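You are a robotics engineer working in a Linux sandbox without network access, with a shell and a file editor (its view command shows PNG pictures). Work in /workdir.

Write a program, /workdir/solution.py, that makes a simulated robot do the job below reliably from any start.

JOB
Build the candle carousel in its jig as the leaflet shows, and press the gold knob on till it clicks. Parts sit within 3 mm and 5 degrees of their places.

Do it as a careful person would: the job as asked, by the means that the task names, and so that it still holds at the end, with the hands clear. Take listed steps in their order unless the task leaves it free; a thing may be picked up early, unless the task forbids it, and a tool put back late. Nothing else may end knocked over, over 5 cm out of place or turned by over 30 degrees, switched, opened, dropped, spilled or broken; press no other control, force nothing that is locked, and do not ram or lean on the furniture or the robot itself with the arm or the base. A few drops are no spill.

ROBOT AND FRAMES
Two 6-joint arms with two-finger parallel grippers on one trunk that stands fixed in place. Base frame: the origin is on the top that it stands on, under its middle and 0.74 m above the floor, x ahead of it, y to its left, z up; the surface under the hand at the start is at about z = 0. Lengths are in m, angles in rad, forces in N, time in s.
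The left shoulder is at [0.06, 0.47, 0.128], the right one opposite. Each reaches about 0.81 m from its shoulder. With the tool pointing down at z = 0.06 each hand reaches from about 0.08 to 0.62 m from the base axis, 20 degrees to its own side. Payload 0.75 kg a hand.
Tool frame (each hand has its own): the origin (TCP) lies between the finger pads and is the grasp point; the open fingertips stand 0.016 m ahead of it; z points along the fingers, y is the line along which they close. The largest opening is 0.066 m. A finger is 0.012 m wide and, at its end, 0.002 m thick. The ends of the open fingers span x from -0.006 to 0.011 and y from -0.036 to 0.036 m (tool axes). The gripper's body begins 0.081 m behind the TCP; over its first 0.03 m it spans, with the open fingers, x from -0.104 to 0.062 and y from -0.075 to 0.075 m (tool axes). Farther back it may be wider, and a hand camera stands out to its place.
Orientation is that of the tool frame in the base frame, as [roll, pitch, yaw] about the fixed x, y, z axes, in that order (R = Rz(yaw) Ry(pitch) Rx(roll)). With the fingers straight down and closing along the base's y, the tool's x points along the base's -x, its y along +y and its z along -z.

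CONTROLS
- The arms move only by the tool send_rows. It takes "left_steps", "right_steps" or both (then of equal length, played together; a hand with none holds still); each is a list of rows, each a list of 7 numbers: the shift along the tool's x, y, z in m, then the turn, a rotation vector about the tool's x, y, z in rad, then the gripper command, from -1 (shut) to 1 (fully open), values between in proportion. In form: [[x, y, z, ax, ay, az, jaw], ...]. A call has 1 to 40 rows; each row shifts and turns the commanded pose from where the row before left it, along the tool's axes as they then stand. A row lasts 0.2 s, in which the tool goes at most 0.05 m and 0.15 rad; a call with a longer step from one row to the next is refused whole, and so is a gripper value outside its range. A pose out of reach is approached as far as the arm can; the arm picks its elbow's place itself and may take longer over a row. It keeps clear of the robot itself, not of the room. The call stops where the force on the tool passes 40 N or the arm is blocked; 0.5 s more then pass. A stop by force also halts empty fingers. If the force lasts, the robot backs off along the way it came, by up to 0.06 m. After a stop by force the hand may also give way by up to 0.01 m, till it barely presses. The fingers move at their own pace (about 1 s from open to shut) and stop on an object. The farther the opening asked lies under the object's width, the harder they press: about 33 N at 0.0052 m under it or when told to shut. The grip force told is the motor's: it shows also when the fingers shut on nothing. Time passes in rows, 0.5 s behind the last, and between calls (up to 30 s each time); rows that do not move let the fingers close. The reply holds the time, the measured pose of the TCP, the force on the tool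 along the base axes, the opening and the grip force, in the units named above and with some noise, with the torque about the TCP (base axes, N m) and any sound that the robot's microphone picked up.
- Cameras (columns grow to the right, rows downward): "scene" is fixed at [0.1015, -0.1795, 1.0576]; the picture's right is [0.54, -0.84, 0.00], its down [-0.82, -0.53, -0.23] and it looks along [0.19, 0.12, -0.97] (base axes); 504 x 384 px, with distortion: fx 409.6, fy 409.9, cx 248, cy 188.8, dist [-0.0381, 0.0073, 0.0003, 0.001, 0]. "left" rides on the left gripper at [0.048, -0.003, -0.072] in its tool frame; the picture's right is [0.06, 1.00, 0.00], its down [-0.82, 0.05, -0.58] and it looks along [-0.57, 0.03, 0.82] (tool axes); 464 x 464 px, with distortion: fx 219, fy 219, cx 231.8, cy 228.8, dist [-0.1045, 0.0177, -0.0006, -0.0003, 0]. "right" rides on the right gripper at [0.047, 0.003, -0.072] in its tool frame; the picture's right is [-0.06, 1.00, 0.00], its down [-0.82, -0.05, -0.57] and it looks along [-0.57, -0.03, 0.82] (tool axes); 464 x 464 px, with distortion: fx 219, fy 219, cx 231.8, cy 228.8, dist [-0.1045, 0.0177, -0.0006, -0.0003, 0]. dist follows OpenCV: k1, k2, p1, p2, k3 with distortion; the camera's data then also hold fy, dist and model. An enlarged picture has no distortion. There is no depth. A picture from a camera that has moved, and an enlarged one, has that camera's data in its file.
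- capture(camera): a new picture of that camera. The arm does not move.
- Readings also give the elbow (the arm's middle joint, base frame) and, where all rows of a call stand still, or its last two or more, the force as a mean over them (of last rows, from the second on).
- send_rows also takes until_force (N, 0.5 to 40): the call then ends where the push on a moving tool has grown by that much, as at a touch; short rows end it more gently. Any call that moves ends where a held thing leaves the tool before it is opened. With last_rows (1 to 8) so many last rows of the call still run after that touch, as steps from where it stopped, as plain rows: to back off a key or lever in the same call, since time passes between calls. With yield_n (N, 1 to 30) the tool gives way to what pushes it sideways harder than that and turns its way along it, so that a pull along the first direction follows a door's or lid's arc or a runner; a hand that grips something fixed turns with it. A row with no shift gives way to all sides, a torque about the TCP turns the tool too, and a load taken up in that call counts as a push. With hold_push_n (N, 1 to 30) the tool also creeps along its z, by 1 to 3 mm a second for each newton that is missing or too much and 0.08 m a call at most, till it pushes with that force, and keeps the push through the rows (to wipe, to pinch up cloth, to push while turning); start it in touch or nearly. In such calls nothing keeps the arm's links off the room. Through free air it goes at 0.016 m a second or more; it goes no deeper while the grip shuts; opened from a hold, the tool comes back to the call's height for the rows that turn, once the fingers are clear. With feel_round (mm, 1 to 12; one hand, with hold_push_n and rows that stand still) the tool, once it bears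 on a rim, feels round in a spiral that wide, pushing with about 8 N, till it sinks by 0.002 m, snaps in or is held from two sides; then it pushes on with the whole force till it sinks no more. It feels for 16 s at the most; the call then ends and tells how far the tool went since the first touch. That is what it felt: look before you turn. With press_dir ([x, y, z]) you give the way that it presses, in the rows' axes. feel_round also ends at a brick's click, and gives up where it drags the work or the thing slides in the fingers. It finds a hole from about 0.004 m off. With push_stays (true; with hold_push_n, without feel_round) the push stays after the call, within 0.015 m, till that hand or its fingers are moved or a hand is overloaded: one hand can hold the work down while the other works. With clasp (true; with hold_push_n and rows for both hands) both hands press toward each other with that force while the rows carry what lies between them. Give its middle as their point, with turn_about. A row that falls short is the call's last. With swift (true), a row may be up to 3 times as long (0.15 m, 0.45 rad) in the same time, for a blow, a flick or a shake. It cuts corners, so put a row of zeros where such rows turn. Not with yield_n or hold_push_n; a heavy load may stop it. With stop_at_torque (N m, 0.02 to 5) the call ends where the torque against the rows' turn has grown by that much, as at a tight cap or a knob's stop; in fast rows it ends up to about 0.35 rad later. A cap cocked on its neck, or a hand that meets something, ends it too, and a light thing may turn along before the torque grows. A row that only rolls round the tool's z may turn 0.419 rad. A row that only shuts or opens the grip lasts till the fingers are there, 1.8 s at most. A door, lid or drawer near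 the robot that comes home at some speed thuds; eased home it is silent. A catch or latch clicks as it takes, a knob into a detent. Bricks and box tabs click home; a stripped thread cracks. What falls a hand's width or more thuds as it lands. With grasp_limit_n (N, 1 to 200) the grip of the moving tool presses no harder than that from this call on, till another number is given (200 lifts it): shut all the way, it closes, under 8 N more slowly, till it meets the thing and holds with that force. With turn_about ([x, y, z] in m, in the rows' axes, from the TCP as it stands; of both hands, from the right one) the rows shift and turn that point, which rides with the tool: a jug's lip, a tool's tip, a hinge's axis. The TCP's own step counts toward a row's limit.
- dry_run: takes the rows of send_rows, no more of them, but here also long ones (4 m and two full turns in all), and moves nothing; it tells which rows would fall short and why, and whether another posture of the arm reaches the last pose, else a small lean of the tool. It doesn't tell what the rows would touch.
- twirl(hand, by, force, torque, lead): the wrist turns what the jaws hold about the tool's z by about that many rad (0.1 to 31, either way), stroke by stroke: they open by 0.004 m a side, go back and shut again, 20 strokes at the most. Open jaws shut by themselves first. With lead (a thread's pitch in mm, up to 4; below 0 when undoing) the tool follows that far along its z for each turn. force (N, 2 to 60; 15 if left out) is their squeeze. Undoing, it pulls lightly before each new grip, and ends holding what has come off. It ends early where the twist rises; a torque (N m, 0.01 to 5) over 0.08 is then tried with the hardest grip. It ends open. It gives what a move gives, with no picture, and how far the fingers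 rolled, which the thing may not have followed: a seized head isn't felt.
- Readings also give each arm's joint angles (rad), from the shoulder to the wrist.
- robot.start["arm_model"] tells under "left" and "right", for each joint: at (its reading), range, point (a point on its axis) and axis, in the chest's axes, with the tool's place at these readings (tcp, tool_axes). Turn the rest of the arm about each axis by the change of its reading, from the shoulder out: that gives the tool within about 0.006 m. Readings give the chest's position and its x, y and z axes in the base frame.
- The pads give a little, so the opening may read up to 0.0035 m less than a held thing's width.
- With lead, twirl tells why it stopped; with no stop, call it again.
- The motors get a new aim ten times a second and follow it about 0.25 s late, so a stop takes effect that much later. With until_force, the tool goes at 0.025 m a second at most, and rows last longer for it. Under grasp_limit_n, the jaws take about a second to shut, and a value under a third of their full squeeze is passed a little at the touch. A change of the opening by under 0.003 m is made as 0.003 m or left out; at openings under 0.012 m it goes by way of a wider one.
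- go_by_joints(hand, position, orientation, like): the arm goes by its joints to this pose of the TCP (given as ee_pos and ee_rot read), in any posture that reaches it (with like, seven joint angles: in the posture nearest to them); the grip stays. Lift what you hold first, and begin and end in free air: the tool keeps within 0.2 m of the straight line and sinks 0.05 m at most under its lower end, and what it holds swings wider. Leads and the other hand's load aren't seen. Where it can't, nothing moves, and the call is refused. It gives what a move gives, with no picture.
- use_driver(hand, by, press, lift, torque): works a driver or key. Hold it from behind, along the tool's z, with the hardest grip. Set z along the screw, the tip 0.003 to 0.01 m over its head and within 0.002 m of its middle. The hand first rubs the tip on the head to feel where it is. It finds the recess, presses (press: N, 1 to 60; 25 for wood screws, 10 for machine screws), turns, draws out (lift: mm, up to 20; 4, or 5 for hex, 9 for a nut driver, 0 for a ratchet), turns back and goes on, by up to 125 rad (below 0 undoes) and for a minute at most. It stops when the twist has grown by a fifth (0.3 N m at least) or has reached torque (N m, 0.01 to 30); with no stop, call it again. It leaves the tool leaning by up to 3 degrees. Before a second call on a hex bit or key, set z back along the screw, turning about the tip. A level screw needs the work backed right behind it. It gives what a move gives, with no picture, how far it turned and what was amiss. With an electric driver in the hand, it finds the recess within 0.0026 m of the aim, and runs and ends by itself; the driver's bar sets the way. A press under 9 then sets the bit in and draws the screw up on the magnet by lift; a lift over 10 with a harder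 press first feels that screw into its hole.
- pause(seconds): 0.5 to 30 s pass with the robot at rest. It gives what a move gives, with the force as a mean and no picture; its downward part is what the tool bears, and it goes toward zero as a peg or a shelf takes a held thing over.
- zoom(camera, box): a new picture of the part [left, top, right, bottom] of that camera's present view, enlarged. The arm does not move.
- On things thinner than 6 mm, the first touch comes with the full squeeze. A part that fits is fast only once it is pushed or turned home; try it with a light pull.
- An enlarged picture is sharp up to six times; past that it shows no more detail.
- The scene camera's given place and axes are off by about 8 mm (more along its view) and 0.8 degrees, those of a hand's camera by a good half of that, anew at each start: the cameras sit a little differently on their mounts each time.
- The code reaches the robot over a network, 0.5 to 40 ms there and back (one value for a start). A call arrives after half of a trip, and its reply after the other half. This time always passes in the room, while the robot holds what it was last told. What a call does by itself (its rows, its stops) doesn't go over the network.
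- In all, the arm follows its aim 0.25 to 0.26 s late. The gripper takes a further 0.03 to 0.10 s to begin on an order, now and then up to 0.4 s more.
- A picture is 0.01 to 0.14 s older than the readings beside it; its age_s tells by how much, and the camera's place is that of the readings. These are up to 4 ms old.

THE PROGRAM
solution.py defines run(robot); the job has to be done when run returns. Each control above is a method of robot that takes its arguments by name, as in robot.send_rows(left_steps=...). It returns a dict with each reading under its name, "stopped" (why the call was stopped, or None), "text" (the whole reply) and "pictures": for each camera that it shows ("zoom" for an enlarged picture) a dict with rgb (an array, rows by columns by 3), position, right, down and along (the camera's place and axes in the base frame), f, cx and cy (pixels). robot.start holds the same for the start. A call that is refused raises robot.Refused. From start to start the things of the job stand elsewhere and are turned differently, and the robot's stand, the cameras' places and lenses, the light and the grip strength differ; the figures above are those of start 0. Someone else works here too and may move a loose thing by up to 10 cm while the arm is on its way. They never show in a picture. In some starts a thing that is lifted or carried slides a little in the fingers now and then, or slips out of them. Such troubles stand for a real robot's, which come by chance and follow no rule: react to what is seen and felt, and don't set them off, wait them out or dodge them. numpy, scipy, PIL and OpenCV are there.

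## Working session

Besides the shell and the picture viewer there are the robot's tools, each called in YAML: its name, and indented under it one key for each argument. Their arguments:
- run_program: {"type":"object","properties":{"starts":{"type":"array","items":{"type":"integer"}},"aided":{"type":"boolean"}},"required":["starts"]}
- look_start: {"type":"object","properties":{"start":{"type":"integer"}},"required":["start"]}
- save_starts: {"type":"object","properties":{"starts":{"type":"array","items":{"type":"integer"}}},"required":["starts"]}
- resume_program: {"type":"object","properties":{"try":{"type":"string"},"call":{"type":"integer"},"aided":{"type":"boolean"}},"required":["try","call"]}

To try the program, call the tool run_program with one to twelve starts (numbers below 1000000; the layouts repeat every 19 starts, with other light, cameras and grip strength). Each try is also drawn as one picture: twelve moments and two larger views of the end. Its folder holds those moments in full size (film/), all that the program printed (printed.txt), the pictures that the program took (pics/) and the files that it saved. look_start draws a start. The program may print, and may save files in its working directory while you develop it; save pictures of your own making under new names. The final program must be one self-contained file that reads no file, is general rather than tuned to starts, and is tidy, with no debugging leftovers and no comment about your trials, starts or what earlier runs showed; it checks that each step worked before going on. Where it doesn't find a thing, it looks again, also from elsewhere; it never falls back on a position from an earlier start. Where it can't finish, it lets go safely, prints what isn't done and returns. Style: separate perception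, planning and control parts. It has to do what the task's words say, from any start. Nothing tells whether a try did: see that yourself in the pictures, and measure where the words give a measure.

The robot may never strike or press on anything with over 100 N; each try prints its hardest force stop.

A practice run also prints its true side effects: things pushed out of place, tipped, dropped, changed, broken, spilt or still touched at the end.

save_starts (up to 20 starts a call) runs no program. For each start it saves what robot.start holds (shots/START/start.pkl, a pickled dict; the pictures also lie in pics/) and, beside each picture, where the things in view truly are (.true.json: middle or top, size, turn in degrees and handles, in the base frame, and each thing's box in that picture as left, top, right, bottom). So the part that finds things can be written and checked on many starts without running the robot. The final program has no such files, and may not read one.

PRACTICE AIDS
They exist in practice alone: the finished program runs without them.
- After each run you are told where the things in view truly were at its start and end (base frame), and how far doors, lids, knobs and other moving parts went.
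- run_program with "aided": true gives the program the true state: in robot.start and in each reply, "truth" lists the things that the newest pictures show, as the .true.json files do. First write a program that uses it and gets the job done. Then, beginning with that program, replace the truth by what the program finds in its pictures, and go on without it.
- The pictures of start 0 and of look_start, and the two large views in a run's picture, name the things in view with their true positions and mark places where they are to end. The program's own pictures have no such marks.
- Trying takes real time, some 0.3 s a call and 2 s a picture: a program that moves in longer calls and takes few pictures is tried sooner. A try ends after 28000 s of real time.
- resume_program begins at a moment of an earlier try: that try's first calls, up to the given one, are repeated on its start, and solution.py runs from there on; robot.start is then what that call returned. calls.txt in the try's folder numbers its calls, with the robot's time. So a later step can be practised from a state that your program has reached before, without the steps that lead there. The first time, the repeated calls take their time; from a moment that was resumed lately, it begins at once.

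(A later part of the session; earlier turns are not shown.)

```bash
cd /workdir && cat src/d_vision.py src/e_arm.py
```

```text
# ======================================================================================
# Perception
# ======================================================================================

TABLE = ((0.0, 0.72), (-0.62, 0.62))    # the part of the table that the arms work over
SHADE = 0.35    # weight of brightness against colour
LOOKS = np.array(list(PAINTS.values())) * (SHADE, 1, 1)


class Body:
    """Solids with a pose. A fit leaves its support (the share of its edges that the pictures
    bear out) and its spread (the covariance of its pose)."""

    def __init__(self, solids, pose):
        self.solids, self.pose = solids, pose
        self.support, self.spread = 0.0, None


class Part(Body):
    def __init__(self, kind, pose):
        super().__init__(kind.solids, pose)
        self.kind, self.placed = kind, False

    def point(self, height):
        return apply(self.pose, height * UP)


def doubt(shift, turning):
    """Six standard deviations of a pose, from mm and degrees."""
    return np.r_[np.broadcast_to(shift, 3) * MM, np.broadcast_to(turning, 3) * DEG]


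class View:
    """One picture. Its lens is a body, which several views from one place can share; the
    riders are bodies that hide things in this view alone."""

    def __init__(self, picture, lens, riders=()):
        self.lens, self.riders = lens, list(riders)
        self.rgb = np.asarray(picture["rgb"], np.float32)
        self.size = np.array(self.rgb.shape[1::-1])
        self.focal = np.array([picture["f"], picture.get("fy", picture["f"])], float)
        self.centre = np.array([picture["cx"], picture["cy"]], float)
        self.dist = np.asarray(picture.get("dist", np.zeros(5)), float)
        self.cache = {}

    def project(self, points):
        """Pixels and depths of points of the room."""
        local = apply(inverse(self.lens.pose), points)
        depth = local[..., 2]
        xy = np.clip(local[..., :2] / np.maximum(depth, 1e-4)[..., None], -2, 2)
        return self.distort(xy) * self.focal + self.centre, depth

    def distort(self, xy):
        k1, k2, p1, p2, _ = self.dist
        x, y = xy[..., 0], xy[..., 1]
        r2 = x * x + y * y
        gain = 1 + k1 * r2 + k2 * r2 * r2
        return np.stack([x * gain + 2 * p1 * x * y + p2 * (r2 + 2 * x * x),
                         y * gain + 2 * p2 * x * y + p1 * (r2 + 2 * y * y)], -1)

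    def rays(self, pixels):
        seen = (np.asarray(pixels, float) - self.centre) / self.focal
        xy = seen.copy()
        for _ in range(8 if self.dist.any() else 0):
            xy += seen - self.distort(xy)
        return unit(np.concatenate([xy, np.ones_like(xy[..., :1])], -1)) @ self.lens.pose[:3, :3].T

    @property
    def eye(self):
        return self.lens.pose[:3, 3]

    def on_level(self, pixels, height):
        """Where the pixels' rays meet a level plane."""
        rays = self.rays(pixels)
        return self.eye + rays * ((height - self.eye[2]) / np.minimum(rays[..., 2:], -1e-3))

    def inside(self, pixels, margin=0):
        return ((pixels >= margin) & (pixels <= self.size - 1 - margin)).all(-1)

    def looks(self, blur=0.8):
        """The picture in the terms of LOOKS, in which exposure and colour cast only add a constant."""
        if blur not in self.cache:
            log = np.log(cv2.GaussianBlur(self.rgb, (0, 0), blur) + 8)
            r, g, b = log[..., 0], log[..., 1], log[..., 2]
            self.cache[blur] = np.dstack([SHADE * (r + g) / 2, r - g, (r + g) / 2 - b]).astype(np.float32)
        return self.cache[blur]


def sample(image, pixels):
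    pixels = pixels.astype(np.float32)
    return cv2.remap(image, pixels[..., 0], pixels[..., 1], cv2.INTER_LINEAR, borderMode=cv2.BORDER_REPLICATE)


def cast(bodies, eye, rays):
    """Depth, paint, shade and body index of what each ray meets first; the table if nothing.
    The light comes from above, so a face is the darker the less it looks up."""
    depth = np.where(rays[:, 2] < 0, (eye[2] + 2 * MM) / np.maximum(-rays[:, 2], 1e-6), np.inf)
    paint, shade, owner = np.zeros(len(rays), int), np.zeros(len(rays)), np.full(len(rays), -1)
    for index, body in enumerate(bodies):
        local_eye, local_rays = apply(inverse(body.pose), eye), rays @ body.pose[:3, :3]
        for solid in body.solids:
            d, p, normal = solid.cast(local_eye, local_rays)
            nearer = d < depth
            depth[nearer], paint[nearer], owner[nearer] = d[nearer], p[nearer], index
            shade[nearer] = 0.5 * (normal[nearer] @ body.pose[2, :3] - 1)
    return depth, paint, shade, owner


class Trace:
    """The visible edges of one body in one view, and the change of colour expected across them."""

    def __init__(self, view, body, scene, pitch=5.0):
        self.view, self.body = view, body
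        eye = apply(inverse(body.pose), view.eye)
        spacing = pitch * max(norm(eye), 0.08) / view.focal[0]
        pieces = [solid.edges(eye, spacing) for solid in body.solids if solid.traced]
        self.points, self.tangents = (np.vstack(part) for part in zip(*pieces))
        self.update()
        self.keep(view.inside(self.pixels, 3) & (self.depth > 0.02))
        scene = [other for other in scene if other is not body] + [body] + view.riders
        offset = apply(body.pose, self.points) - view.eye
        self.keep(cast(scene, view.eye, unit(offset))[0] > norm(offset) - 0.3 * MM)
        count = len(self.points)
        sides = np.vstack([self.pixels + side * self.normals for side in (-2.0, -0.5, 0.5, 2.0)])
        paint, shade, owner = (part.reshape(4, count) for part in cast(scene, view.eye, view.rays(sides))[1:])
        looks = LOOKS[paint] + shade[..., None] * (SHADE, 0, 0)
        change = looks[3] - looks[0]
        self.plain = norm(change) < 0.1
        self.faint = self.plain | (norm(change[:, 1:]) < 0.17) & (norm(change) < 0.3)
        self.change = unit(np.where(self.faint[:, None], change * (1, 0, 0), change))
        clean = (norm(looks[0] - looks[1]) < 0.12) & (norm(looks[2] - looks[3]) < 0.12)
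        self.keep(clean & (owner == scene.index(body)).any(0) & (looks[[0, 3], :, 0].max(0) > -1.5 * SHADE))

    def keep(self, chosen):
        for name, value in vars(self).items():
            if isinstance(value, np.ndarray):
                setattr(self, name, value[chosen])

    def update(self):
        points = apply(self.body.pose, self.points)
        self.pixels, self.depth = self.view.project(points)
        along = self.view.project(points + 1e-4 * self.tangents @ self.body.pose[:3, :3].T)[0] - self.pixels
        self.normals = unit(along)[:, ::-1] * (1, -1)

    def worth(self):
        return np.where(self.plain, 0.2, np.where(self.faint, 0.6, 1.0))

    def response(self, slope):
        """How strongly slopes of the looks (edge, place, 3) agree with the expected change."""
        return np.where(self.plain[:, None], np.abs(slope[..., 0]), np.einsum("nsc,nc->ns", slope, self.change))

    def search(self, reach):
        """Finds each edge in the picture within reach pixels along its normal."""
        self.update()
        coarse = 2 if reach > 9 else 1
        steps = np.arange(-reach - coarse, reach + 1.01 * coarse, 0.5 * coarse)
        line = self.pixels[:, None] + steps[:, None] * self.normals[:, None]
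        along = 1.2 * coarse * (self.normals[:, ::-1] * (1, -1))[:, None]
        looks = sum(sample(self.view.looks(0.8 * coarse), line + side * along) for side in (-1, 0, 1)) / 3
        strength = self.response(looks[:, 3:-1] - looks[:, 1:-3])
        steps = steps[2:-2]
        peak = (strength >= np.roll(strength, 1, 1)) & (strength >= np.roll(strength, -1, 1))
        peak[:, [0, -1]] = False
        liking = np.where(peak, np.maximum(strength, 0) * np.exp(-(steps / reach) ** 2), 0)
        best = liking.argmax(1)
        rows = np.arange(len(best))
        strength = strength[rows, best] * (liking[rows, best] > 0)
        self.found = self.pixels + steps[best, None] * self.normals
        self.found += self.centre_on_edge()[:, None] * self.normals
        self.weight = np.clip(strength / np.where(self.faint, 0.02, 0.05) - 0.3, 0, 1) * self.view.inside(self.found, 2)
        self.weight *= self.worth() / np.where(self.faint, coarse ** 2, 1)

    def centre_on_edge(self):
        """The offset from the found places to where the colour is halfway across the edge."""
        steps = np.arange(-2.5, 2.51, 0.5)
        line = self.found[:, None] + steps[:, None] * self.normals[:, None]
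        along = 1.2 * (self.normals[:, ::-1] * (1, -1))[:, None]
        colour = sum(sample(self.view.rgb, line + side * along) for side in (-1, 0, 1))
        across = unit(colour[:, -3] - colour[:, 2])
        rise = np.maximum(np.einsum("nsc,nc->ns", np.diff(colour, axis=1), across), 0) ** 2
        middles = steps[1:] - 0.25
        rise *= np.exp(-(middles / 2.2) ** 4)
        return rise @ middles / (rise.sum(1) + 1e-6)

    def misses(self):
        """Distance in pixels from each edge to where it was found, and its slope per metre."""
        points = apply(self.body.pose, self.points)
        pixels = self.view.project(points)[0]
        slopes = [((self.view.project(points + 1e-5 * axis)[0] - pixels) * self.normals).sum(1) for axis in np.eye(3)]
        return ((self.found - pixels) * self.normals).sum(1), np.stack(slopes, 1) / 1e-5, points

    def agreement(self, shifts, blur):
        """For each shift in pixels, the share of the edges that the picture bears out."""
        key = ("slopes", blur)
        if key not in self.view.cache:
            looks = self.view.looks(blur)
            slopes = [cv2.Sobel(looks, cv2.CV_32F, dx, 1 - dx, scale=(blur + 0.6) / 8) for dx in (1, 0)]
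            self.view.cache[key] = np.pad(np.dstack(slopes), ((1, 1), (1, 1), (0, 0)))
        index = np.rint(self.pixels[:, None] + shifts).astype(int) + 1
        slopes = self.view.cache[key][np.clip(index[..., 1], 0, self.view.size[1] + 1),
                                      np.clip(index[..., 0], 0, self.view.size[0] + 1)]
        nx, ny = self.normals.T[:, :, None, None].astype(np.float32)
        across = self.response(slopes[..., :3] * nx + slopes[..., 3:] * ny)
        along = np.abs(self.response(slopes[..., 3:] * nx - slopes[..., :3] * ny))
        floor = np.where(self.faint, 0.008, 0.03)[:, None]
        merit = np.clip((across - along) / (np.abs(across) + along + floor), -0.3, 1)
        return self.worth() @ merit / max(self.worth().sum(), 1)


def slide(view, body, scene, reach):
    """The shift in pixels, up to reach, at which the body's edges fit best, and how well."""
    trace = Trace(view, body, scene, pitch=7.0)
    if len(trace.points) < 8:
        return np.zeros(2), 0.0
    trace.keep(np.linspace(0, len(trace.points) - 1, min(len(trace.points), 160)).astype(int))
    best, step = np.zeros(2), max(1.0, reach / 14)
    while True:
        span = np.arange(-np.ceil(reach / step), np.ceil(reach / step) + 0.1) * step
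        shifts = best + np.stack(np.meshgrid(span, span), -1).reshape(-1, 2)
        score = trace.agreement(shifts, max(1.0, round(step * 0.7)))
        best = shifts[score.argmax()]
        if step <= 1:
            return best, score.max()
        reach, step = 1.5 * step, max(1.0, step / 3)


def fit(views, scene, doubts, reaches, anchors=(), expected=None):
    """Moves the bodies and lenses that have doubts, from where they are expected, till their
    edges and those of the anchors lie on the edges in the pictures."""
    slot = {body: slice(6 * i, 6 * i + 6) for i, body in enumerate(doubts)}
    expected = {body: (expected or {}).get(body, body.pose) for body in doubts}
    shown = [body for body in [*doubts, *anchors] if body.solids]
    for reach in reaches:
        traces = [Trace(view, body, scene) for view in views for body in shown]
        traces = [trace for trace in traces if len(trace.points)]
        for trace in traces:
            trace.search(reach)
        for scale in (reach / 1.5, reach / 2.5, max(reach / 4, 0.6)):
            stiffness = np.diag(np.concatenate(list(doubts.values())) ** -2.0)
            pull = stiffness @ np.concatenate([twist_between(body.pose, expected[body]) for body in doubts])
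            for trace in traces:
                miss, slope, points = trace.misses()
                weight = trace.weight / (1 + (miss / scale) ** 2) ** 2 / np.clip(scale, 0.7, 3) ** 2
                rows = np.zeros((len(miss), len(pull)))
                for body, sign in ((trace.body, 1), (trace.view.lens, -1)):
                    if body in doubts:
                        rows[:, slot[body]] = sign * np.c_[slope, np.cross(points - body.pose[:3, 3], slope)]
                stiffness += rows.T @ (rows * weight[:, None])
                pull += rows.T @ (miss * weight)
            spread = np.linalg.inv(stiffness)
            for body in doubts:
                body.pose = nudged(body.pose, (spread @ pull)[slot[body]])
                body.spread = spread[slot[body], slot[body]]
    for body in [*doubts, *anchors]:
        own = [trace for trace in traces if body in (trace.body, trace.view.lens)]
        hits = sum(trace.weight @ (np.abs(trace.misses()[0]) < 1.3) for trace in own)
        body.support = hits / (sum(trace.worth().sum() for trace in own) + 3)
    return traces


def on_table(view, height, pitch):
    """A grid of places over the table, what the view shows there, and where it shows anything."""
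    x, y = np.meshgrid(np.arange(*TABLE[0], pitch), np.arange(*TABLE[1], pitch))
    places = np.dstack([x, y, np.full(x.shape, height)])
    pixels, depth = view.project(places)
    return places, sample(view.looks(), pixels), view.inside(pixels) & (depth > 0.05)


def green_patch(view):
    """The middle of the largest green patch that is broad enough for the base; or None."""
    places, looks, seen = on_table(view, BASE_TOP * MM, 3 * MM)
    green = (seen & (looks[..., 1] < -0.1) & (looks[..., 0] > SHADE * 3.3)).astype(np.uint8)
    for operation, size in ((cv2.MORPH_CLOSE, 9), (cv2.MORPH_OPEN, 19)):
        green = cv2.morphologyEx(green, operation, cv2.getStructuringElement(cv2.MORPH_ELLIPSE, (size, size)))
    count, labels, stats, _ = cv2.connectedComponentsWithStats(green)
    if count < 2:
        return None
    return places[labels == 1 + stats[1:, cv2.CC_STAT_AREA].argmax()].mean(0) * (1, 1, 0)


def best_place(view, kind, poses, scene, reach):
    """Of the given poses, each slid over the table by up to reach metres, the one whose edges
    fit the view best; with its score."""
    found = []
    for pose in poses:
        middle = apply(pose, kind.centre)
        pixel, depth = view.project(middle)
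        shift, score = slide(view, Part(kind, pose), scene, reach / max(depth, 0.05) * view.focal[0])
        found.append((shifted(pose, view.on_level(pixel + shift, middle[2]) - middle), score))
    return max(found, key=lambda pair: pair[1])


def fit_base(view, middle):
    """Fits the view's lens, which may be far off, to a base that stands near the middle."""
    given, fits = view.lens.pose, []
    pose = best_place(view, BASE, [standing(*middle, yaw) for yaw in np.arange(0, 90, 9) * DEG], [], 0.04)[0]
    for quarter in (0, 1):
        base, view.lens = Part(BASE, pose @ standing(0, 0, 0, quarter * np.pi / 2)), Body([], given)
        fit([view], [base], {view.lens: doubt(20, 4)}, (14, 10, 6, 4, 3, 2), [base])
        fits.append((base, view.lens))
    return max(fits, key=lambda pair: pair[0].support)
# ======================================================================================
# Planning: the arms
# ======================================================================================

SHOULDERS = {"left": np.array([0.06, 0.47, 0.128]), "right": np.array([0.06, -0.47, 0.128])}
UPPER_ARM, ELBOW_KINK = np.hypot(0.3, 0.05955), np.arctan2(0.3, 0.05955)
FOREARM, WRIST_TO_TCP = 0.3, 0.1997
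TOOL_AXES = np.array([[0.0, 0, 1], [0, 1, 0], [-1, 0, 0]])
# Well inside the joints' ranges, and away from the stretched elbow and the straight wrist.
LOWEST = np.array([-2.0, -1.45, 0.38, -2.4, 0.3, -2.75])
HIGHEST = np.array([2.0, 1.1, 2.75, 2.4, 2.02, 2.75])


def frames(rot, pos):
    out = np.zeros(rot.shape[:-2] + (4, 4))
    out[..., :3, :3], out[..., :3, 3], out[..., 3, 3] = rot, pos, 1
    return out


def slack(joints):
    """How far the nearest joint is from the end of its working range; negative beyond it."""
    return np.minimum(joints - LOWEST, HIGHEST - joints).min(-1)


def tool_at(place, heading, tilt):
    """Tool poses whose fingers lean from straight down by the tilt, toward the heading."""
    return frames(about(2, heading) @ about(1, np.pi / 2 - np.asarray(tilt)) @ TOOL_AXES, place)


def weight_torques(joints):
    """Roughly what the arm's own weight asks of each joint, in N m."""
    _, shoulder, elbow, roll, pitch, _ = np.moveaxis(np.asarray(joints), -1, 0)
    slope = np.pi / 2 - shoulder - elbow
    level, steep = np.cos(slope), np.sin(slope)
    at_elbow = 2.9 * level + 0.53 * (level * np.cos(pitch) + steep * np.cos(roll) * np.sin(pitch))
    return np.stack([0 * slope, at_elbow + 5.5 * np.cos(ELBOW_KINK - shoulder), at_elbow,
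                     -0.53 * level * np.sin(roll) * np.sin(pitch),
                     0.53 * (level * np.cos(roll) * np.cos(pitch) + steep * np.sin(pitch)), 0 * slope], -1)


class Arm:
    """How one arm stands, given the readings of its joints. The errors are the joints' offsets
    and the shift and turn of the arm on its stand and of the camera on its mount."""

    DOUBT = np.r_[np.array([1.5, 1, 1, 3, 2.5, 3]) * DEG, doubt((4, 4, 1.5), (0.5, 0.5, 0.1)), doubt((4, 4, 8), 0.5)]

    def __init__(self, side, given_mount=None):
        self.side, self.given_mount = side, frame() if given_mount is None else given_mount
        self.assume(np.zeros(18))

    def assume(self, errors):
        self.errors, self.offsets = errors, errors[:6]
        self.root = nudged(frame(pos=SHOULDERS[self.side]), errors[6:12])
        self.mount = self.given_mount @ nudged(frame(), errors[12:])

    def links(self, joints):
        """The frames of forearm and tool, for one set of joint angles or many."""
        q = np.moveaxis(joints + self.offsets, -1, 0)
        waist = about(2, q[0])
        elbow = UPPER_ARM * (waist @ about(1, q[1] - ELBOW_KINK))[..., 0]
        fore = waist @ about(1, q[1] + q[2] - np.pi / 2)
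        tool = fore @ about(0, q[3]) @ about(1, q[4]) @ about(0, q[5]) @ TOOL_AXES
        tcp = elbow + FOREARM * fore[..., 0] + WRIST_TO_TCP * tool[..., 2]
        return self.root @ frames(fore, elbow), self.root @ frames(tool, tcp)

    def tool(self, joints):
        return self.links(joints)[1]

    def lens(self, joints):
        return self.tool(joints) @ self.mount

    def joints(self, tool):
        """Joint angles for tool poses; the elbow is left stretched where one is out of reach."""
        tool = inverse(self.root) @ tool
        wrist = tool[..., :3, 3] - WRIST_TO_TCP * tool[..., :3, 2]
        out, up, span = norm(wrist[..., :2]), wrist[..., 2], norm(wrist)
        waist = np.arctan2(wrist[..., 1], wrist[..., 0])
        rise = np.arctan2(up, out) + np.arccos(np.clip((UPPER_ARM ** 2 + span ** 2 - FOREARM ** 2)
                                                       / (2 * UPPER_ARM * span), -1, 1))
        slope = np.arctan2(up - UPPER_ARM * np.sin(rise), out - UPPER_ARM * np.cos(rise))
        rest = about(1, slope) @ about(2, -waist) @ tool[..., :3, :3] @ TOOL_AXES.T
        return np.stack([waist, ELBOW_KINK - rise, np.pi / 2 - slope - ELBOW_KINK + rise,
                         np.arctan2(rest[..., 1, 0], -rest[..., 2, 0]), np.arccos(np.clip(rest[..., 0, 0], -1, 1)),
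                         np.arctan2(rest[..., 0, 1], rest[..., 0, 2])], -1) - self.offsets

    def slopes(self, joints, point):
        """How a point that rides with the tool moves for a radian of each joint (3 by 6)."""
        local = np.r_[apply(inverse(self.tool(joints)), point), 1]
        return ((self.tool(joints + 1e-5 * np.eye(6)) @ local)[:, :3] - point).T / 1e-5

    def straight(self, start, goal, step):
        """Joint angles along the straight line between two tool poses."""
        twist = twist_between(start, goal)
        count = int(max(norm(twist[:3]), 0.2 * norm(twist[3:])) / step) + 1
        return self.joints(np.array([nudged(start, twist * k / count) for k in range(1, count + 1)]))

    def parked(self):
        outward = -np.sign(SHOULDERS[self.side][1]) * 8 * DEG
        return self.joints(tool_at(SHOULDERS[self.side] + about(2, outward) @ (0.27, 0, 0.17), outward, 15 * DEG))


class Calibration:
    """Finds the arms' errors and the place of the base from what the hand cameras saw."""

    def __init__(self, arms):
        self.arms = arms
        self.place, self.settled = np.zeros(3), None
        self.base_sights = {side: [] for side in arms}
        self.finger_sights = {side: [] for side in arms}

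    @property
    def base(self):
        return standing(self.place[0], self.place[1], 0.0, self.place[2])

    @staticmethod
    def sight(lens, other, least):
        """A fitted lens as seen from another frame, with a matrix that weighs departures from it."""
        axes = np.kron(np.eye(2), other[:3, :3])
        spread = axes.T @ lens.spread @ axes + np.diag(least ** 2)
        return inverse(other) @ lens.pose, np.linalg.inv(np.linalg.cholesky(spread))

    def saw_base(self, side, read, lens, base):
        self.base_sights[side].append((read, *self.sight(lens, base, doubt(0.3, 0.07))))

    def saw_fingers(self, side, lens, tool):
        self.finger_sights[side].append(self.sight(lens, tool, doubt(0.2, 0.08)))

    def misfit(self, values):
        self.place = values[:3]
        rows = [] if self.settled is None else [(self.place - self.settled) * 1e6]
        for (side, arm), errors in zip(self.arms.items(), values[3:].reshape(len(self.arms), -1)):
            arm.assume(errors)
            rows.append(errors / arm.DOUBT)
            if self.base_sights[side]:
                read, seen, weights = map(np.array, zip(*self.base_sights[side]))
                twists = twist_between(seen, inverse(self.base) @ arm.lens(read))
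                rows.append(np.einsum("nij,nj->ni", weights, twists).ravel())
            rows += [weights @ twist_between(seen, arm.mount) for seen, weights in self.finger_sights[side]]
        return np.concatenate(rows)

    def solve(self):
        values = np.concatenate([self.place] + [arm.errors for arm in self.arms.values()])
        for _ in range(4):
            misfit = self.misfit(values)
            slopes = np.array([self.misfit(values + step) - misfit for step in 1e-6 * np.eye(len(values))]).T / 1e-6
            trust = 1 / np.sqrt(1 + np.abs(misfit) / 3)
            step = np.linalg.lstsq(slopes * trust[:, None], -misfit * trust, rcond=None)[0]
            values = values + step
            if np.abs(step).max() < 5e-4:
                break
        return self.misfit(values)
```

```bash
cd /workdir && cat src/f_plan.py src/f_seats.py src/g_hand.py
```

```text
# ======================================================================================
# Planning: clearances, paths and viewpoints
# ======================================================================================

LEVERS = np.array([0.55, 0.55, 0.45, 0.2, 0.25, 0.12])    # metres that the hand goes for a radian
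TRAVEL_MARGINS = np.array([0.02, 0.085])                  # from known things, and above the table
FAR = 0.06                                                # larger gaps aren't told apart
DICE = np.random.default_rng(0)


def depth_outside(planes, points):
    """For points (..., 3), about how far they are from the nearest of the blocks."""
    flat = np.pad(points.reshape(-1, 3), ((0, 0), (0, 1)), constant_values=1).astype(np.float32)
    heights = planes.transpose(1, 0, 2).reshape(-1, 4).astype(np.float32) @ flat.T
    return heights.reshape(6, len(planes), -1).max(0).min(0).reshape(points.shape[:-1])


def gaps(bulk, poses, fixed):
    """For each pose of a bulk made of blocks: its gap to the fixed bulk, and to the table."""
    points = bulk.balls[:, :3] @ np.swapaxes(poses[:, :3, :3], 1, 2) + poses[:, None, :3, 3]
    low, high = points.min((0, 1)) - FAR, points.max((0, 1)) + FAR
    gap = np.full(len(poses), FAR)
    balls = fixed.balls[((fixed.balls[:, :3] > low) & (fixed.balls[:, :3] < high)).all(1)]
    if len(balls):
        local = (balls[:, :3] - poses[:, None, :3, 3]) @ poses[:, :3, :3]
        gap = np.minimum(gap, (depth_outside(bulk.planes, local) - balls[:, 3]).min(1))
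    nearest = np.where(fixed.planes[..., :3] > 0, low, high)
    planes = fixed.planes[((fixed.planes[..., :3] * nearest).sum(-1) + fixed.planes[..., 3] < 0).all(1)]
    if len(planes):
        gap = np.minimum(gap, depth_outside(planes, points).min(1))
    return np.c_[gap, points[..., 2].min(1)]


class Room:
    """Tells how clear one arm, with its hand and what that holds, is of everything else."""

    def __init__(self, arm, hand, things):
        self.arm, self.hand, self.things = arm, hand, things
        self.with_turret = Bulk.of([(things, frame()), (TURRET, arm.root)])

    def gaps(self, joints):
        out = []
        for start in range(0, len(joints), 24):
            fore, tool = self.arm.links(joints[start:start + 24])
            out.append(np.minimum(gaps(self.hand, tool, self.with_turret), gaps(FOREARM_BULK, fore, self.things)))
        return np.vstack(out + [np.zeros((0, 2))])

    def gap(self, tools):
        """The gap to other things for tool poses (..., 4, 4); -1 where the arm doesn't reach."""
        joints = self.arm.joints(tools)
        out = np.full(joints.shape[:-1], -1.0)
        able = slack(joints) > 0
        out[able] = self.gaps(joints[able])[:, 0]
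        return out

    def route(self, start, goal):
        """Corners of a clear path in joint space, or None. The margins grow from what the two
        ends have to the full travelling margins."""
        ends = np.array([start, goal])
        end_gaps = self.gaps(ends) - 2 * MM

        def clear(joints):
            away = norm((joints[:, None] - ends) * LEVERS)[..., None]
            needed = np.minimum((end_gaps + away * (0.1, 0.35)).min(1), TRAVEL_MARGINS)
            return (self.gaps(joints) >= needed).all(1)

        def passable(a, b):
            steps = np.linspace(a, b, int(norm((b - a) * LEVERS) / 0.008) + 3)
            return clear(steps[2::4]).all() and clear(steps).all()

        if passable(start, goal):
            return ends
        for count in (50, 200, 600):
            nodes = self.detours(start, goal, count)
            nodes = np.vstack([ends, nodes[clear(nodes)]])
            costs = norm((nodes[:, None] - nodes) * LEVERS) + 0.05
            costs[0, 1] = costs[1, 0] = np.inf
            tested = set()
            while len(tested) < 3 * count:
                before = dijkstra(costs, indices=0, return_predecessors=True)[1]
                chain = [1]
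                while chain[-1] > 0:
                    chain.append(before[chain[-1]])
                if chain[-1] < 0:
                    break
                for edge in {tuple(sorted(pair)) for pair in zip(chain, chain[1:])} - tested:
                    tested.add(edge)
                    if not passable(*nodes[list(edge)]):
                        costs[edge] = costs[edge[::-1]] = np.inf
                        break
                else:
                    return nodes[chain[::-1]]
        return None

    def detours(self, start, goal, count):
        """Random postures above, behind and beside the direct way and its two ends."""
        share = np.clip(DICE.uniform(-0.5, 1.5, (count, 1)), 0, 1)
        tools = self.arm.tool(start + share * (goal - start))
        inward = unit((self.arm.root[:3, 3] - tools[:, :3, 3]) * (1, 1, 0))
        shift = DICE.uniform(0, 0.25, share.shape) * UP + DICE.uniform(-0.03, 0.2, share.shape) * inward
        size = DICE.uniform(0.15, 1, share.shape)
        tools[:, :3, 3] += shift * size
        joints = self.arm.joints(tools) + DICE.normal(0, 1, (count, 6)) * size * (0.2, 0.05, 0.05, 0.1, 0.15, 0.2)
        return np.clip(joints, LOWEST, HIGHEST)


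def viewpoints(arm, target, distances, slopes, count=1500):
    """Random reachable postures whose camera sees the target, clear of the fingers, from
    within the given ranges of distance and of the angle at which it looks down."""
    bearing, slope = DICE.uniform(-np.pi, np.pi, count), DICE.uniform(*slopes, count) * DEG
    sight = np.c_[np.cos(slope) * np.cos(bearing), np.cos(slope) * np.sin(bearing), -np.sin(slope)]
    eyes = target - sight * DICE.uniform(*distances, (count, 1))
    tools = tool_at(eyes, bearing + DICE.uniform(-20, 20, count) * DEG, DICE.uniform(62, 85, count) * DEG - slope)
    tools[:, :3, 3] -= tools[:, :3, :3] @ arm.mount[:3, 3]
    joints = arm.joints(tools)
    return joints[slack(joints) > 0.05]


# ======================================================================================
# Planning: grips and seats
# ======================================================================================

HEADINGS = np.arange(0, 360, 7.5) * DEG
APPROACH = 45 * MM       # the hand comes and goes by this much along its fingers
HOVER = 22 * MM          # a part waits this high over its seat's mouth
ENTRY_SLACK = 9 * MM     # room beside each finger on the way in
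EXIT_SLACK = 4 * MM      # and on the way out
LEAST_GAP = 3.5 * MM


class Seat:
    """Where a part belongs on its carriers (midway, if there are two). From the mouth on, which
    lies above that, the part is guided; its foot is the point that meets the guide first."""

    def __init__(self, carriers, place, mouth):
        self.carriers, self.place, self.mouth = carriers, np.array(place) * MM, mouth * MM

    @property
    def pose(self):
        points = [apply(carrier.pose, self.place) for carrier in self.carriers]
        if len(points) == 1:
            return frame(self.carriers[0].pose[:3, :3], points[0])
        span = points[1] - points[0]
        return standing(*np.mean(points, 0), np.arctan2(span[1], span[0]))

    def offset(self, part):
        """How far the part's foot is beside the seat's axis, and how high above the seat."""
        local = apply(inverse(self.pose), part.point(0))
        return norm(local[:2]), local[2]


def backed(tools, distance):
    return tools @ frame(pos=(0, 0, -distance))


def raised(tools, height):
    return frame(pos=(0, 0, height)) @ tools


def grip_on(kind, heading, tilt):
    """Tool poses in the frame of a part that they grip."""
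    return tool_at(kind.grip * UP, heading, tilt) @ frame(pos=-PAD)


def turns_of(kind):
    """The turns about its axis under which a part is gripped and seated alike."""
    return frames(about(2, np.array([0, np.pi]) if kind is BAR else HEADINGS), 0)


def ease(room, stages):
    """How well each alternative does at the worst of its stages (tool poses by stage and
    alternative): room to spare and an easy posture count. Minus infinity where one fails."""
    joints = room.arm.joints(np.array(stages))
    spare = slack(joints).min(0)
    gap = np.full(len(spare), -1.0)
    gap[spare > 0] = np.min([room.gaps(stage[spare > 0])[:, 0] for stage in joints], 0)
    merit = (np.minimum(gap, 0.016) / 0.008 + np.minimum(spare, 0.25) / 0.2
             - 0.4 * np.abs(joints[0, :, 3]) - 0.1 * np.abs(joints[0, :, 5]))
    return np.where(gap > LEAST_GAP, merit, -np.inf)


def lift_of(part):
    """How high a part is lifted straight up: clear of a rack, a seat or low neighbours."""
    return 30 * MM if part.kind in (PILLAR, TURNTABLE) else 45 * MM


def pick_options(room, part, tilt):
    """Tool poses that grip the part with this tilt, and their merits."""
    tools = part.pose @ turns_of(part.kind) @ grip_on(part.kind, 0.0, tilt)
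    stages = [tools, backed(tools, APPROACH / 2), backed(tools, APPROACH), raised(tools, lift_of(part))]
    return tools, ease(room, stages)


def place_options(room, kind, seat, in_hand):
    """Tool poses that hold a part in its seat, and their merits."""
    tools = seat.pose @ turns_of(kind) @ inverse(in_hand)
    stages = [tools, raised(tools, seat.mouth / 2), raised(tools, seat.mouth + HOVER),
              backed(tools, APPROACH / 2), backed(tools, APPROACH)]
    return tools, ease(room, stages)
# ======================================================================================
# Control
# ======================================================================================

FULL_OPENING = 66 * MM


class Trouble(Exception):
    """A step didn't go as meant."""


def pose_in(reply, side):
    return frame(Rotation.from_euler("xyz", reply[side + "_ee_rot"]).as_matrix(), reply[side + "_ee_pos"])


def lens_in(picture):
    axes = np.c_[picture["right"], picture["down"], picture["along"]]
    return frame(Rotation.from_matrix(axes).as_matrix(), picture["position"])


class Link:
    """The robot, with its latest readings."""

    def __init__(self, robot):
        self.robot, self.reply = robot, robot.start

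    def call(self, name, **arguments):
        try:
            reply = getattr(self.robot, name)(**arguments)
        except self.robot.Refused as refusal:
            raise Trouble(f"{name} was refused: {refusal}") from refusal
        if "left_ee_pos" in reply:
            self.reply = reply
        return reply

    def picture(self, camera, box=None):
        reply = self.call("capture", camera=camera) if box is None else self.call("zoom", camera=camera, box=box)
        return next(iter(reply["pictures"].values()))


class Hand:
    """Moves one arm by its joint angles. A joint hangs off its command by its load and trails
    it by its friction; both are allowed for, and what is left over is learnt on the way."""

    def __init__(self, link, side):
        self.link, self.side = link, side
        self.as_read = Arm(side)
        self.arm = Arm(side, inverse(pose_in(link.reply, side)) @ lens_in(link.reply["pictures"][side]))
        self.command = self.joints
        self.asked_opening = FULL_OPENING
        self.learnt = np.zeros((2, 6))
        self.held, self.in_hand = None, None
        self.heard = ""

    @property
    def joints(self):
        return self.as_read.joints(pose_in(self.link.reply, self.side))

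    @property
    def tool(self):
        return self.arm.tool(self.joints)

    @property
    def opening(self):
        return self.link.reply[self.side + "_grip_width"]

    def play(self, joints, way):
        """By how much the joints' readings lie above their commands when they go that way (+1, -1, 0)."""
        torque = weight_torques(joints)
        friction = np.array([3.3, 3.5, 8.5, 3.5, 4, 3]) + np.abs(torque) * (0, 1.7, 0, 0, 0, 0)
        usual = (torque * (0, 2.85, 3.2, 6, 7, 0) - way * friction) * 1e-3
        return usual + self.learnt[0] + way * self.learnt[1]

    def send(self, commands, **options):
        """Plays commanded joint angles, one set a row."""
        jaw = 2 * self.asked_opening / FULL_OPENING - 1
        poses = self.as_read.tool(np.vstack([self.command, commands]))
        steps = np.linalg.inv(poses[:-1]) @ poses[1:]
        rows = np.c_[steps[:, :3, 3], turn_vector(steps[:, :3, :3]), np.full(len(steps), jaw)].tolist()
        for start in range(0, len(rows), 40):
            reply = self.link.call("send_rows", **{self.side + "_steps": rows[start:start + 40]}, **options)
            self.heard += reply["text"]
            if reply["stopped"]:
                self.command = self.joints - self.play(self.joints, 0)
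                raise Trouble(f"the {self.side} arm was stopped: {reply['stopped']}")
        self.command = np.array(commands[-1])

    def follow(self, path, learn=False):
        """Goes through joint angles, one set a row."""
        path = np.vstack([self.joints, path])
        ways = np.clip(np.diff(path, axis=0) / 0.0003, -1, 1)
        self.send(path[1:] - self.play(path[1:], ways))
        if learn:
            sure = (np.abs(ways[-1]) == 1) & (ways[-1] * (path[-1] - path[max(-4, -len(path))]) > 0.006)
            self.learnt += 0.15 * sure * np.clip(self.joints - path[-1], -0.008, 0.008) * (np.ones(6), ways[-1])

    def travel(self, corners):
        """Goes along a path in joint space, slowing down at each corner."""
        path = []
        for start, end in zip(corners, corners[1:]):
            tools = self.arm.tool(np.linspace(start, end, 21))
            twists = twist_between(tools[:-1], tools[1:])
            count = int(20 * max(norm(twists[:, :3]).max() / 0.028, norm(twists[:, 3:]).max() / 0.095)) + 3
            pace = np.minimum(np.minimum(np.arange(count) + 0.7, np.arange(count)[::-1] + 0.4), 1.8)
            path += list(start + np.outer(pace.cumsum() / pace.sum(), end - start))
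        self.follow(path, learn=True)

    def line(self, goal, step=0.01, learn=False):
        path = self.arm.straight(self.tool, goal, step)
        if slack(path).min() < -0.12:
            raise Trouble(f"the {self.side} arm doesn't reach")
        self.follow(path, learn)

    def relax(self):
        """Takes the load off the joints, so that friction alone holds them where they are."""
        self.send([self.joints - self.play(self.joints, 0)])

    def trim(self, point, goal, tolerance, tries=10):
        """Brings a point of the tool frame to where a dip of the shoulder takes it through the
        goal. The wrist does it, having the shortest levers; as its joints stick, each try backs
        them off and runs them up again. Tells whether the tolerance was met."""
        bias = np.zeros(6)
        self.relax()
        for _ in range(tries):
            joints, place = self.joints, apply(self.tool, point)
            slopes = self.arm.slopes(joints, place)
            change = np.zeros(6)
            change[[1, 3, 4]] = np.linalg.solve(slopes[:, [1, 3, 4]], goal - place)
            moving = (np.abs(change) * norm(slopes[:2].T) > tolerance) & (np.arange(6) > 2)
            if not moving.any():
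                return True
            way = moving * np.where(slopes[2] > 0, -1, 1)
            target = joints + np.clip(change, -0.03, 0.03) * moving
            command = np.where(moving, target - self.play(target, way) + bias, self.command)
            self.send(command - np.outer((0.02, 0.02, 0.012, 0.006, 0), way))
            bias += 0.6 * moving * (target - self.joints)
            self.send([np.where(moving, self.joints - self.play(self.joints, 0), self.command)])
        return False

    def dip(self, point, depth):
        """Lowers a point of the tool frame by the shoulder alone, while the other joints stick."""
        joints, shoulder = self.joints, np.eye(6)[1]
        change = depth / -self.arm.slopes(joints, apply(self.tool, point))[2, 1]
        path = joints + np.outer(np.linspace(0, 1, int(abs(depth) / (1.5 * MM)) + 2)[1:], change * shoulder)
        self.send(np.where(shoulder, path - self.play(path, np.sign(change)), self.command))

    def jump(self, joints):
        """Goes by the robot's own joint motion, which also makes the commanded pose known."""
        command = joints - self.play(joints, 0)
        pose = self.as_read.tool(command)
        self.link.call("go_by_joints", hand=self.side, position=pose[:3, 3].tolist(),
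                       orientation=Rotation.from_matrix(pose[:3, :3]).as_euler("xyz").tolist())
        self.command = command

    def grip(self, opening):
        self.asked_opening = np.clip(opening, 0, FULL_OPENING)
        self.send([self.command])

    def view(self, lens, around=None, radius=None):
        """A picture; if a place is given, an enlarged one that shows the radius around it."""
        box = None
        if around is not None:
            wide = View(self.link.robot.start["pictures"][self.side], lens)
            middle, depth = wide.project(around)
            half = np.clip(radius / max(depth, 0.02) * wide.focal[0], wide.size[0] / 12 + 1, wide.size[0] / 2 - 1)
            middle = np.clip(middle, half, wide.size - half)
            box = [int(value) for value in np.r_[middle - half, middle + half]]
        return View(self.link.picture(self.side, box), lens, [self.fingers()])

    def lens(self):
        return Body([], self.arm.lens(self.joints))

    def fingers(self):
        return Body(fingers(round(self.opening / MM * 4) / 4), self.tool)

    def bodies(self):
        """What the arm hides from other cameras."""
        fore, tool = self.arm.links(self.joints)
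        return [self.fingers(), Body(PALM, tool), Body([FOREARM_BLOCK], fore)]

    def bulk(self, opening=None):
        """The hand with what it holds, in the tool frame."""
        pieces = [(hand_bulk(round((opening or self.opening) / MM)), np.eye(4))]
        return Bulk.of(pieces + ([(self.held.kind.load, self.in_hand)] if self.held else []))
```

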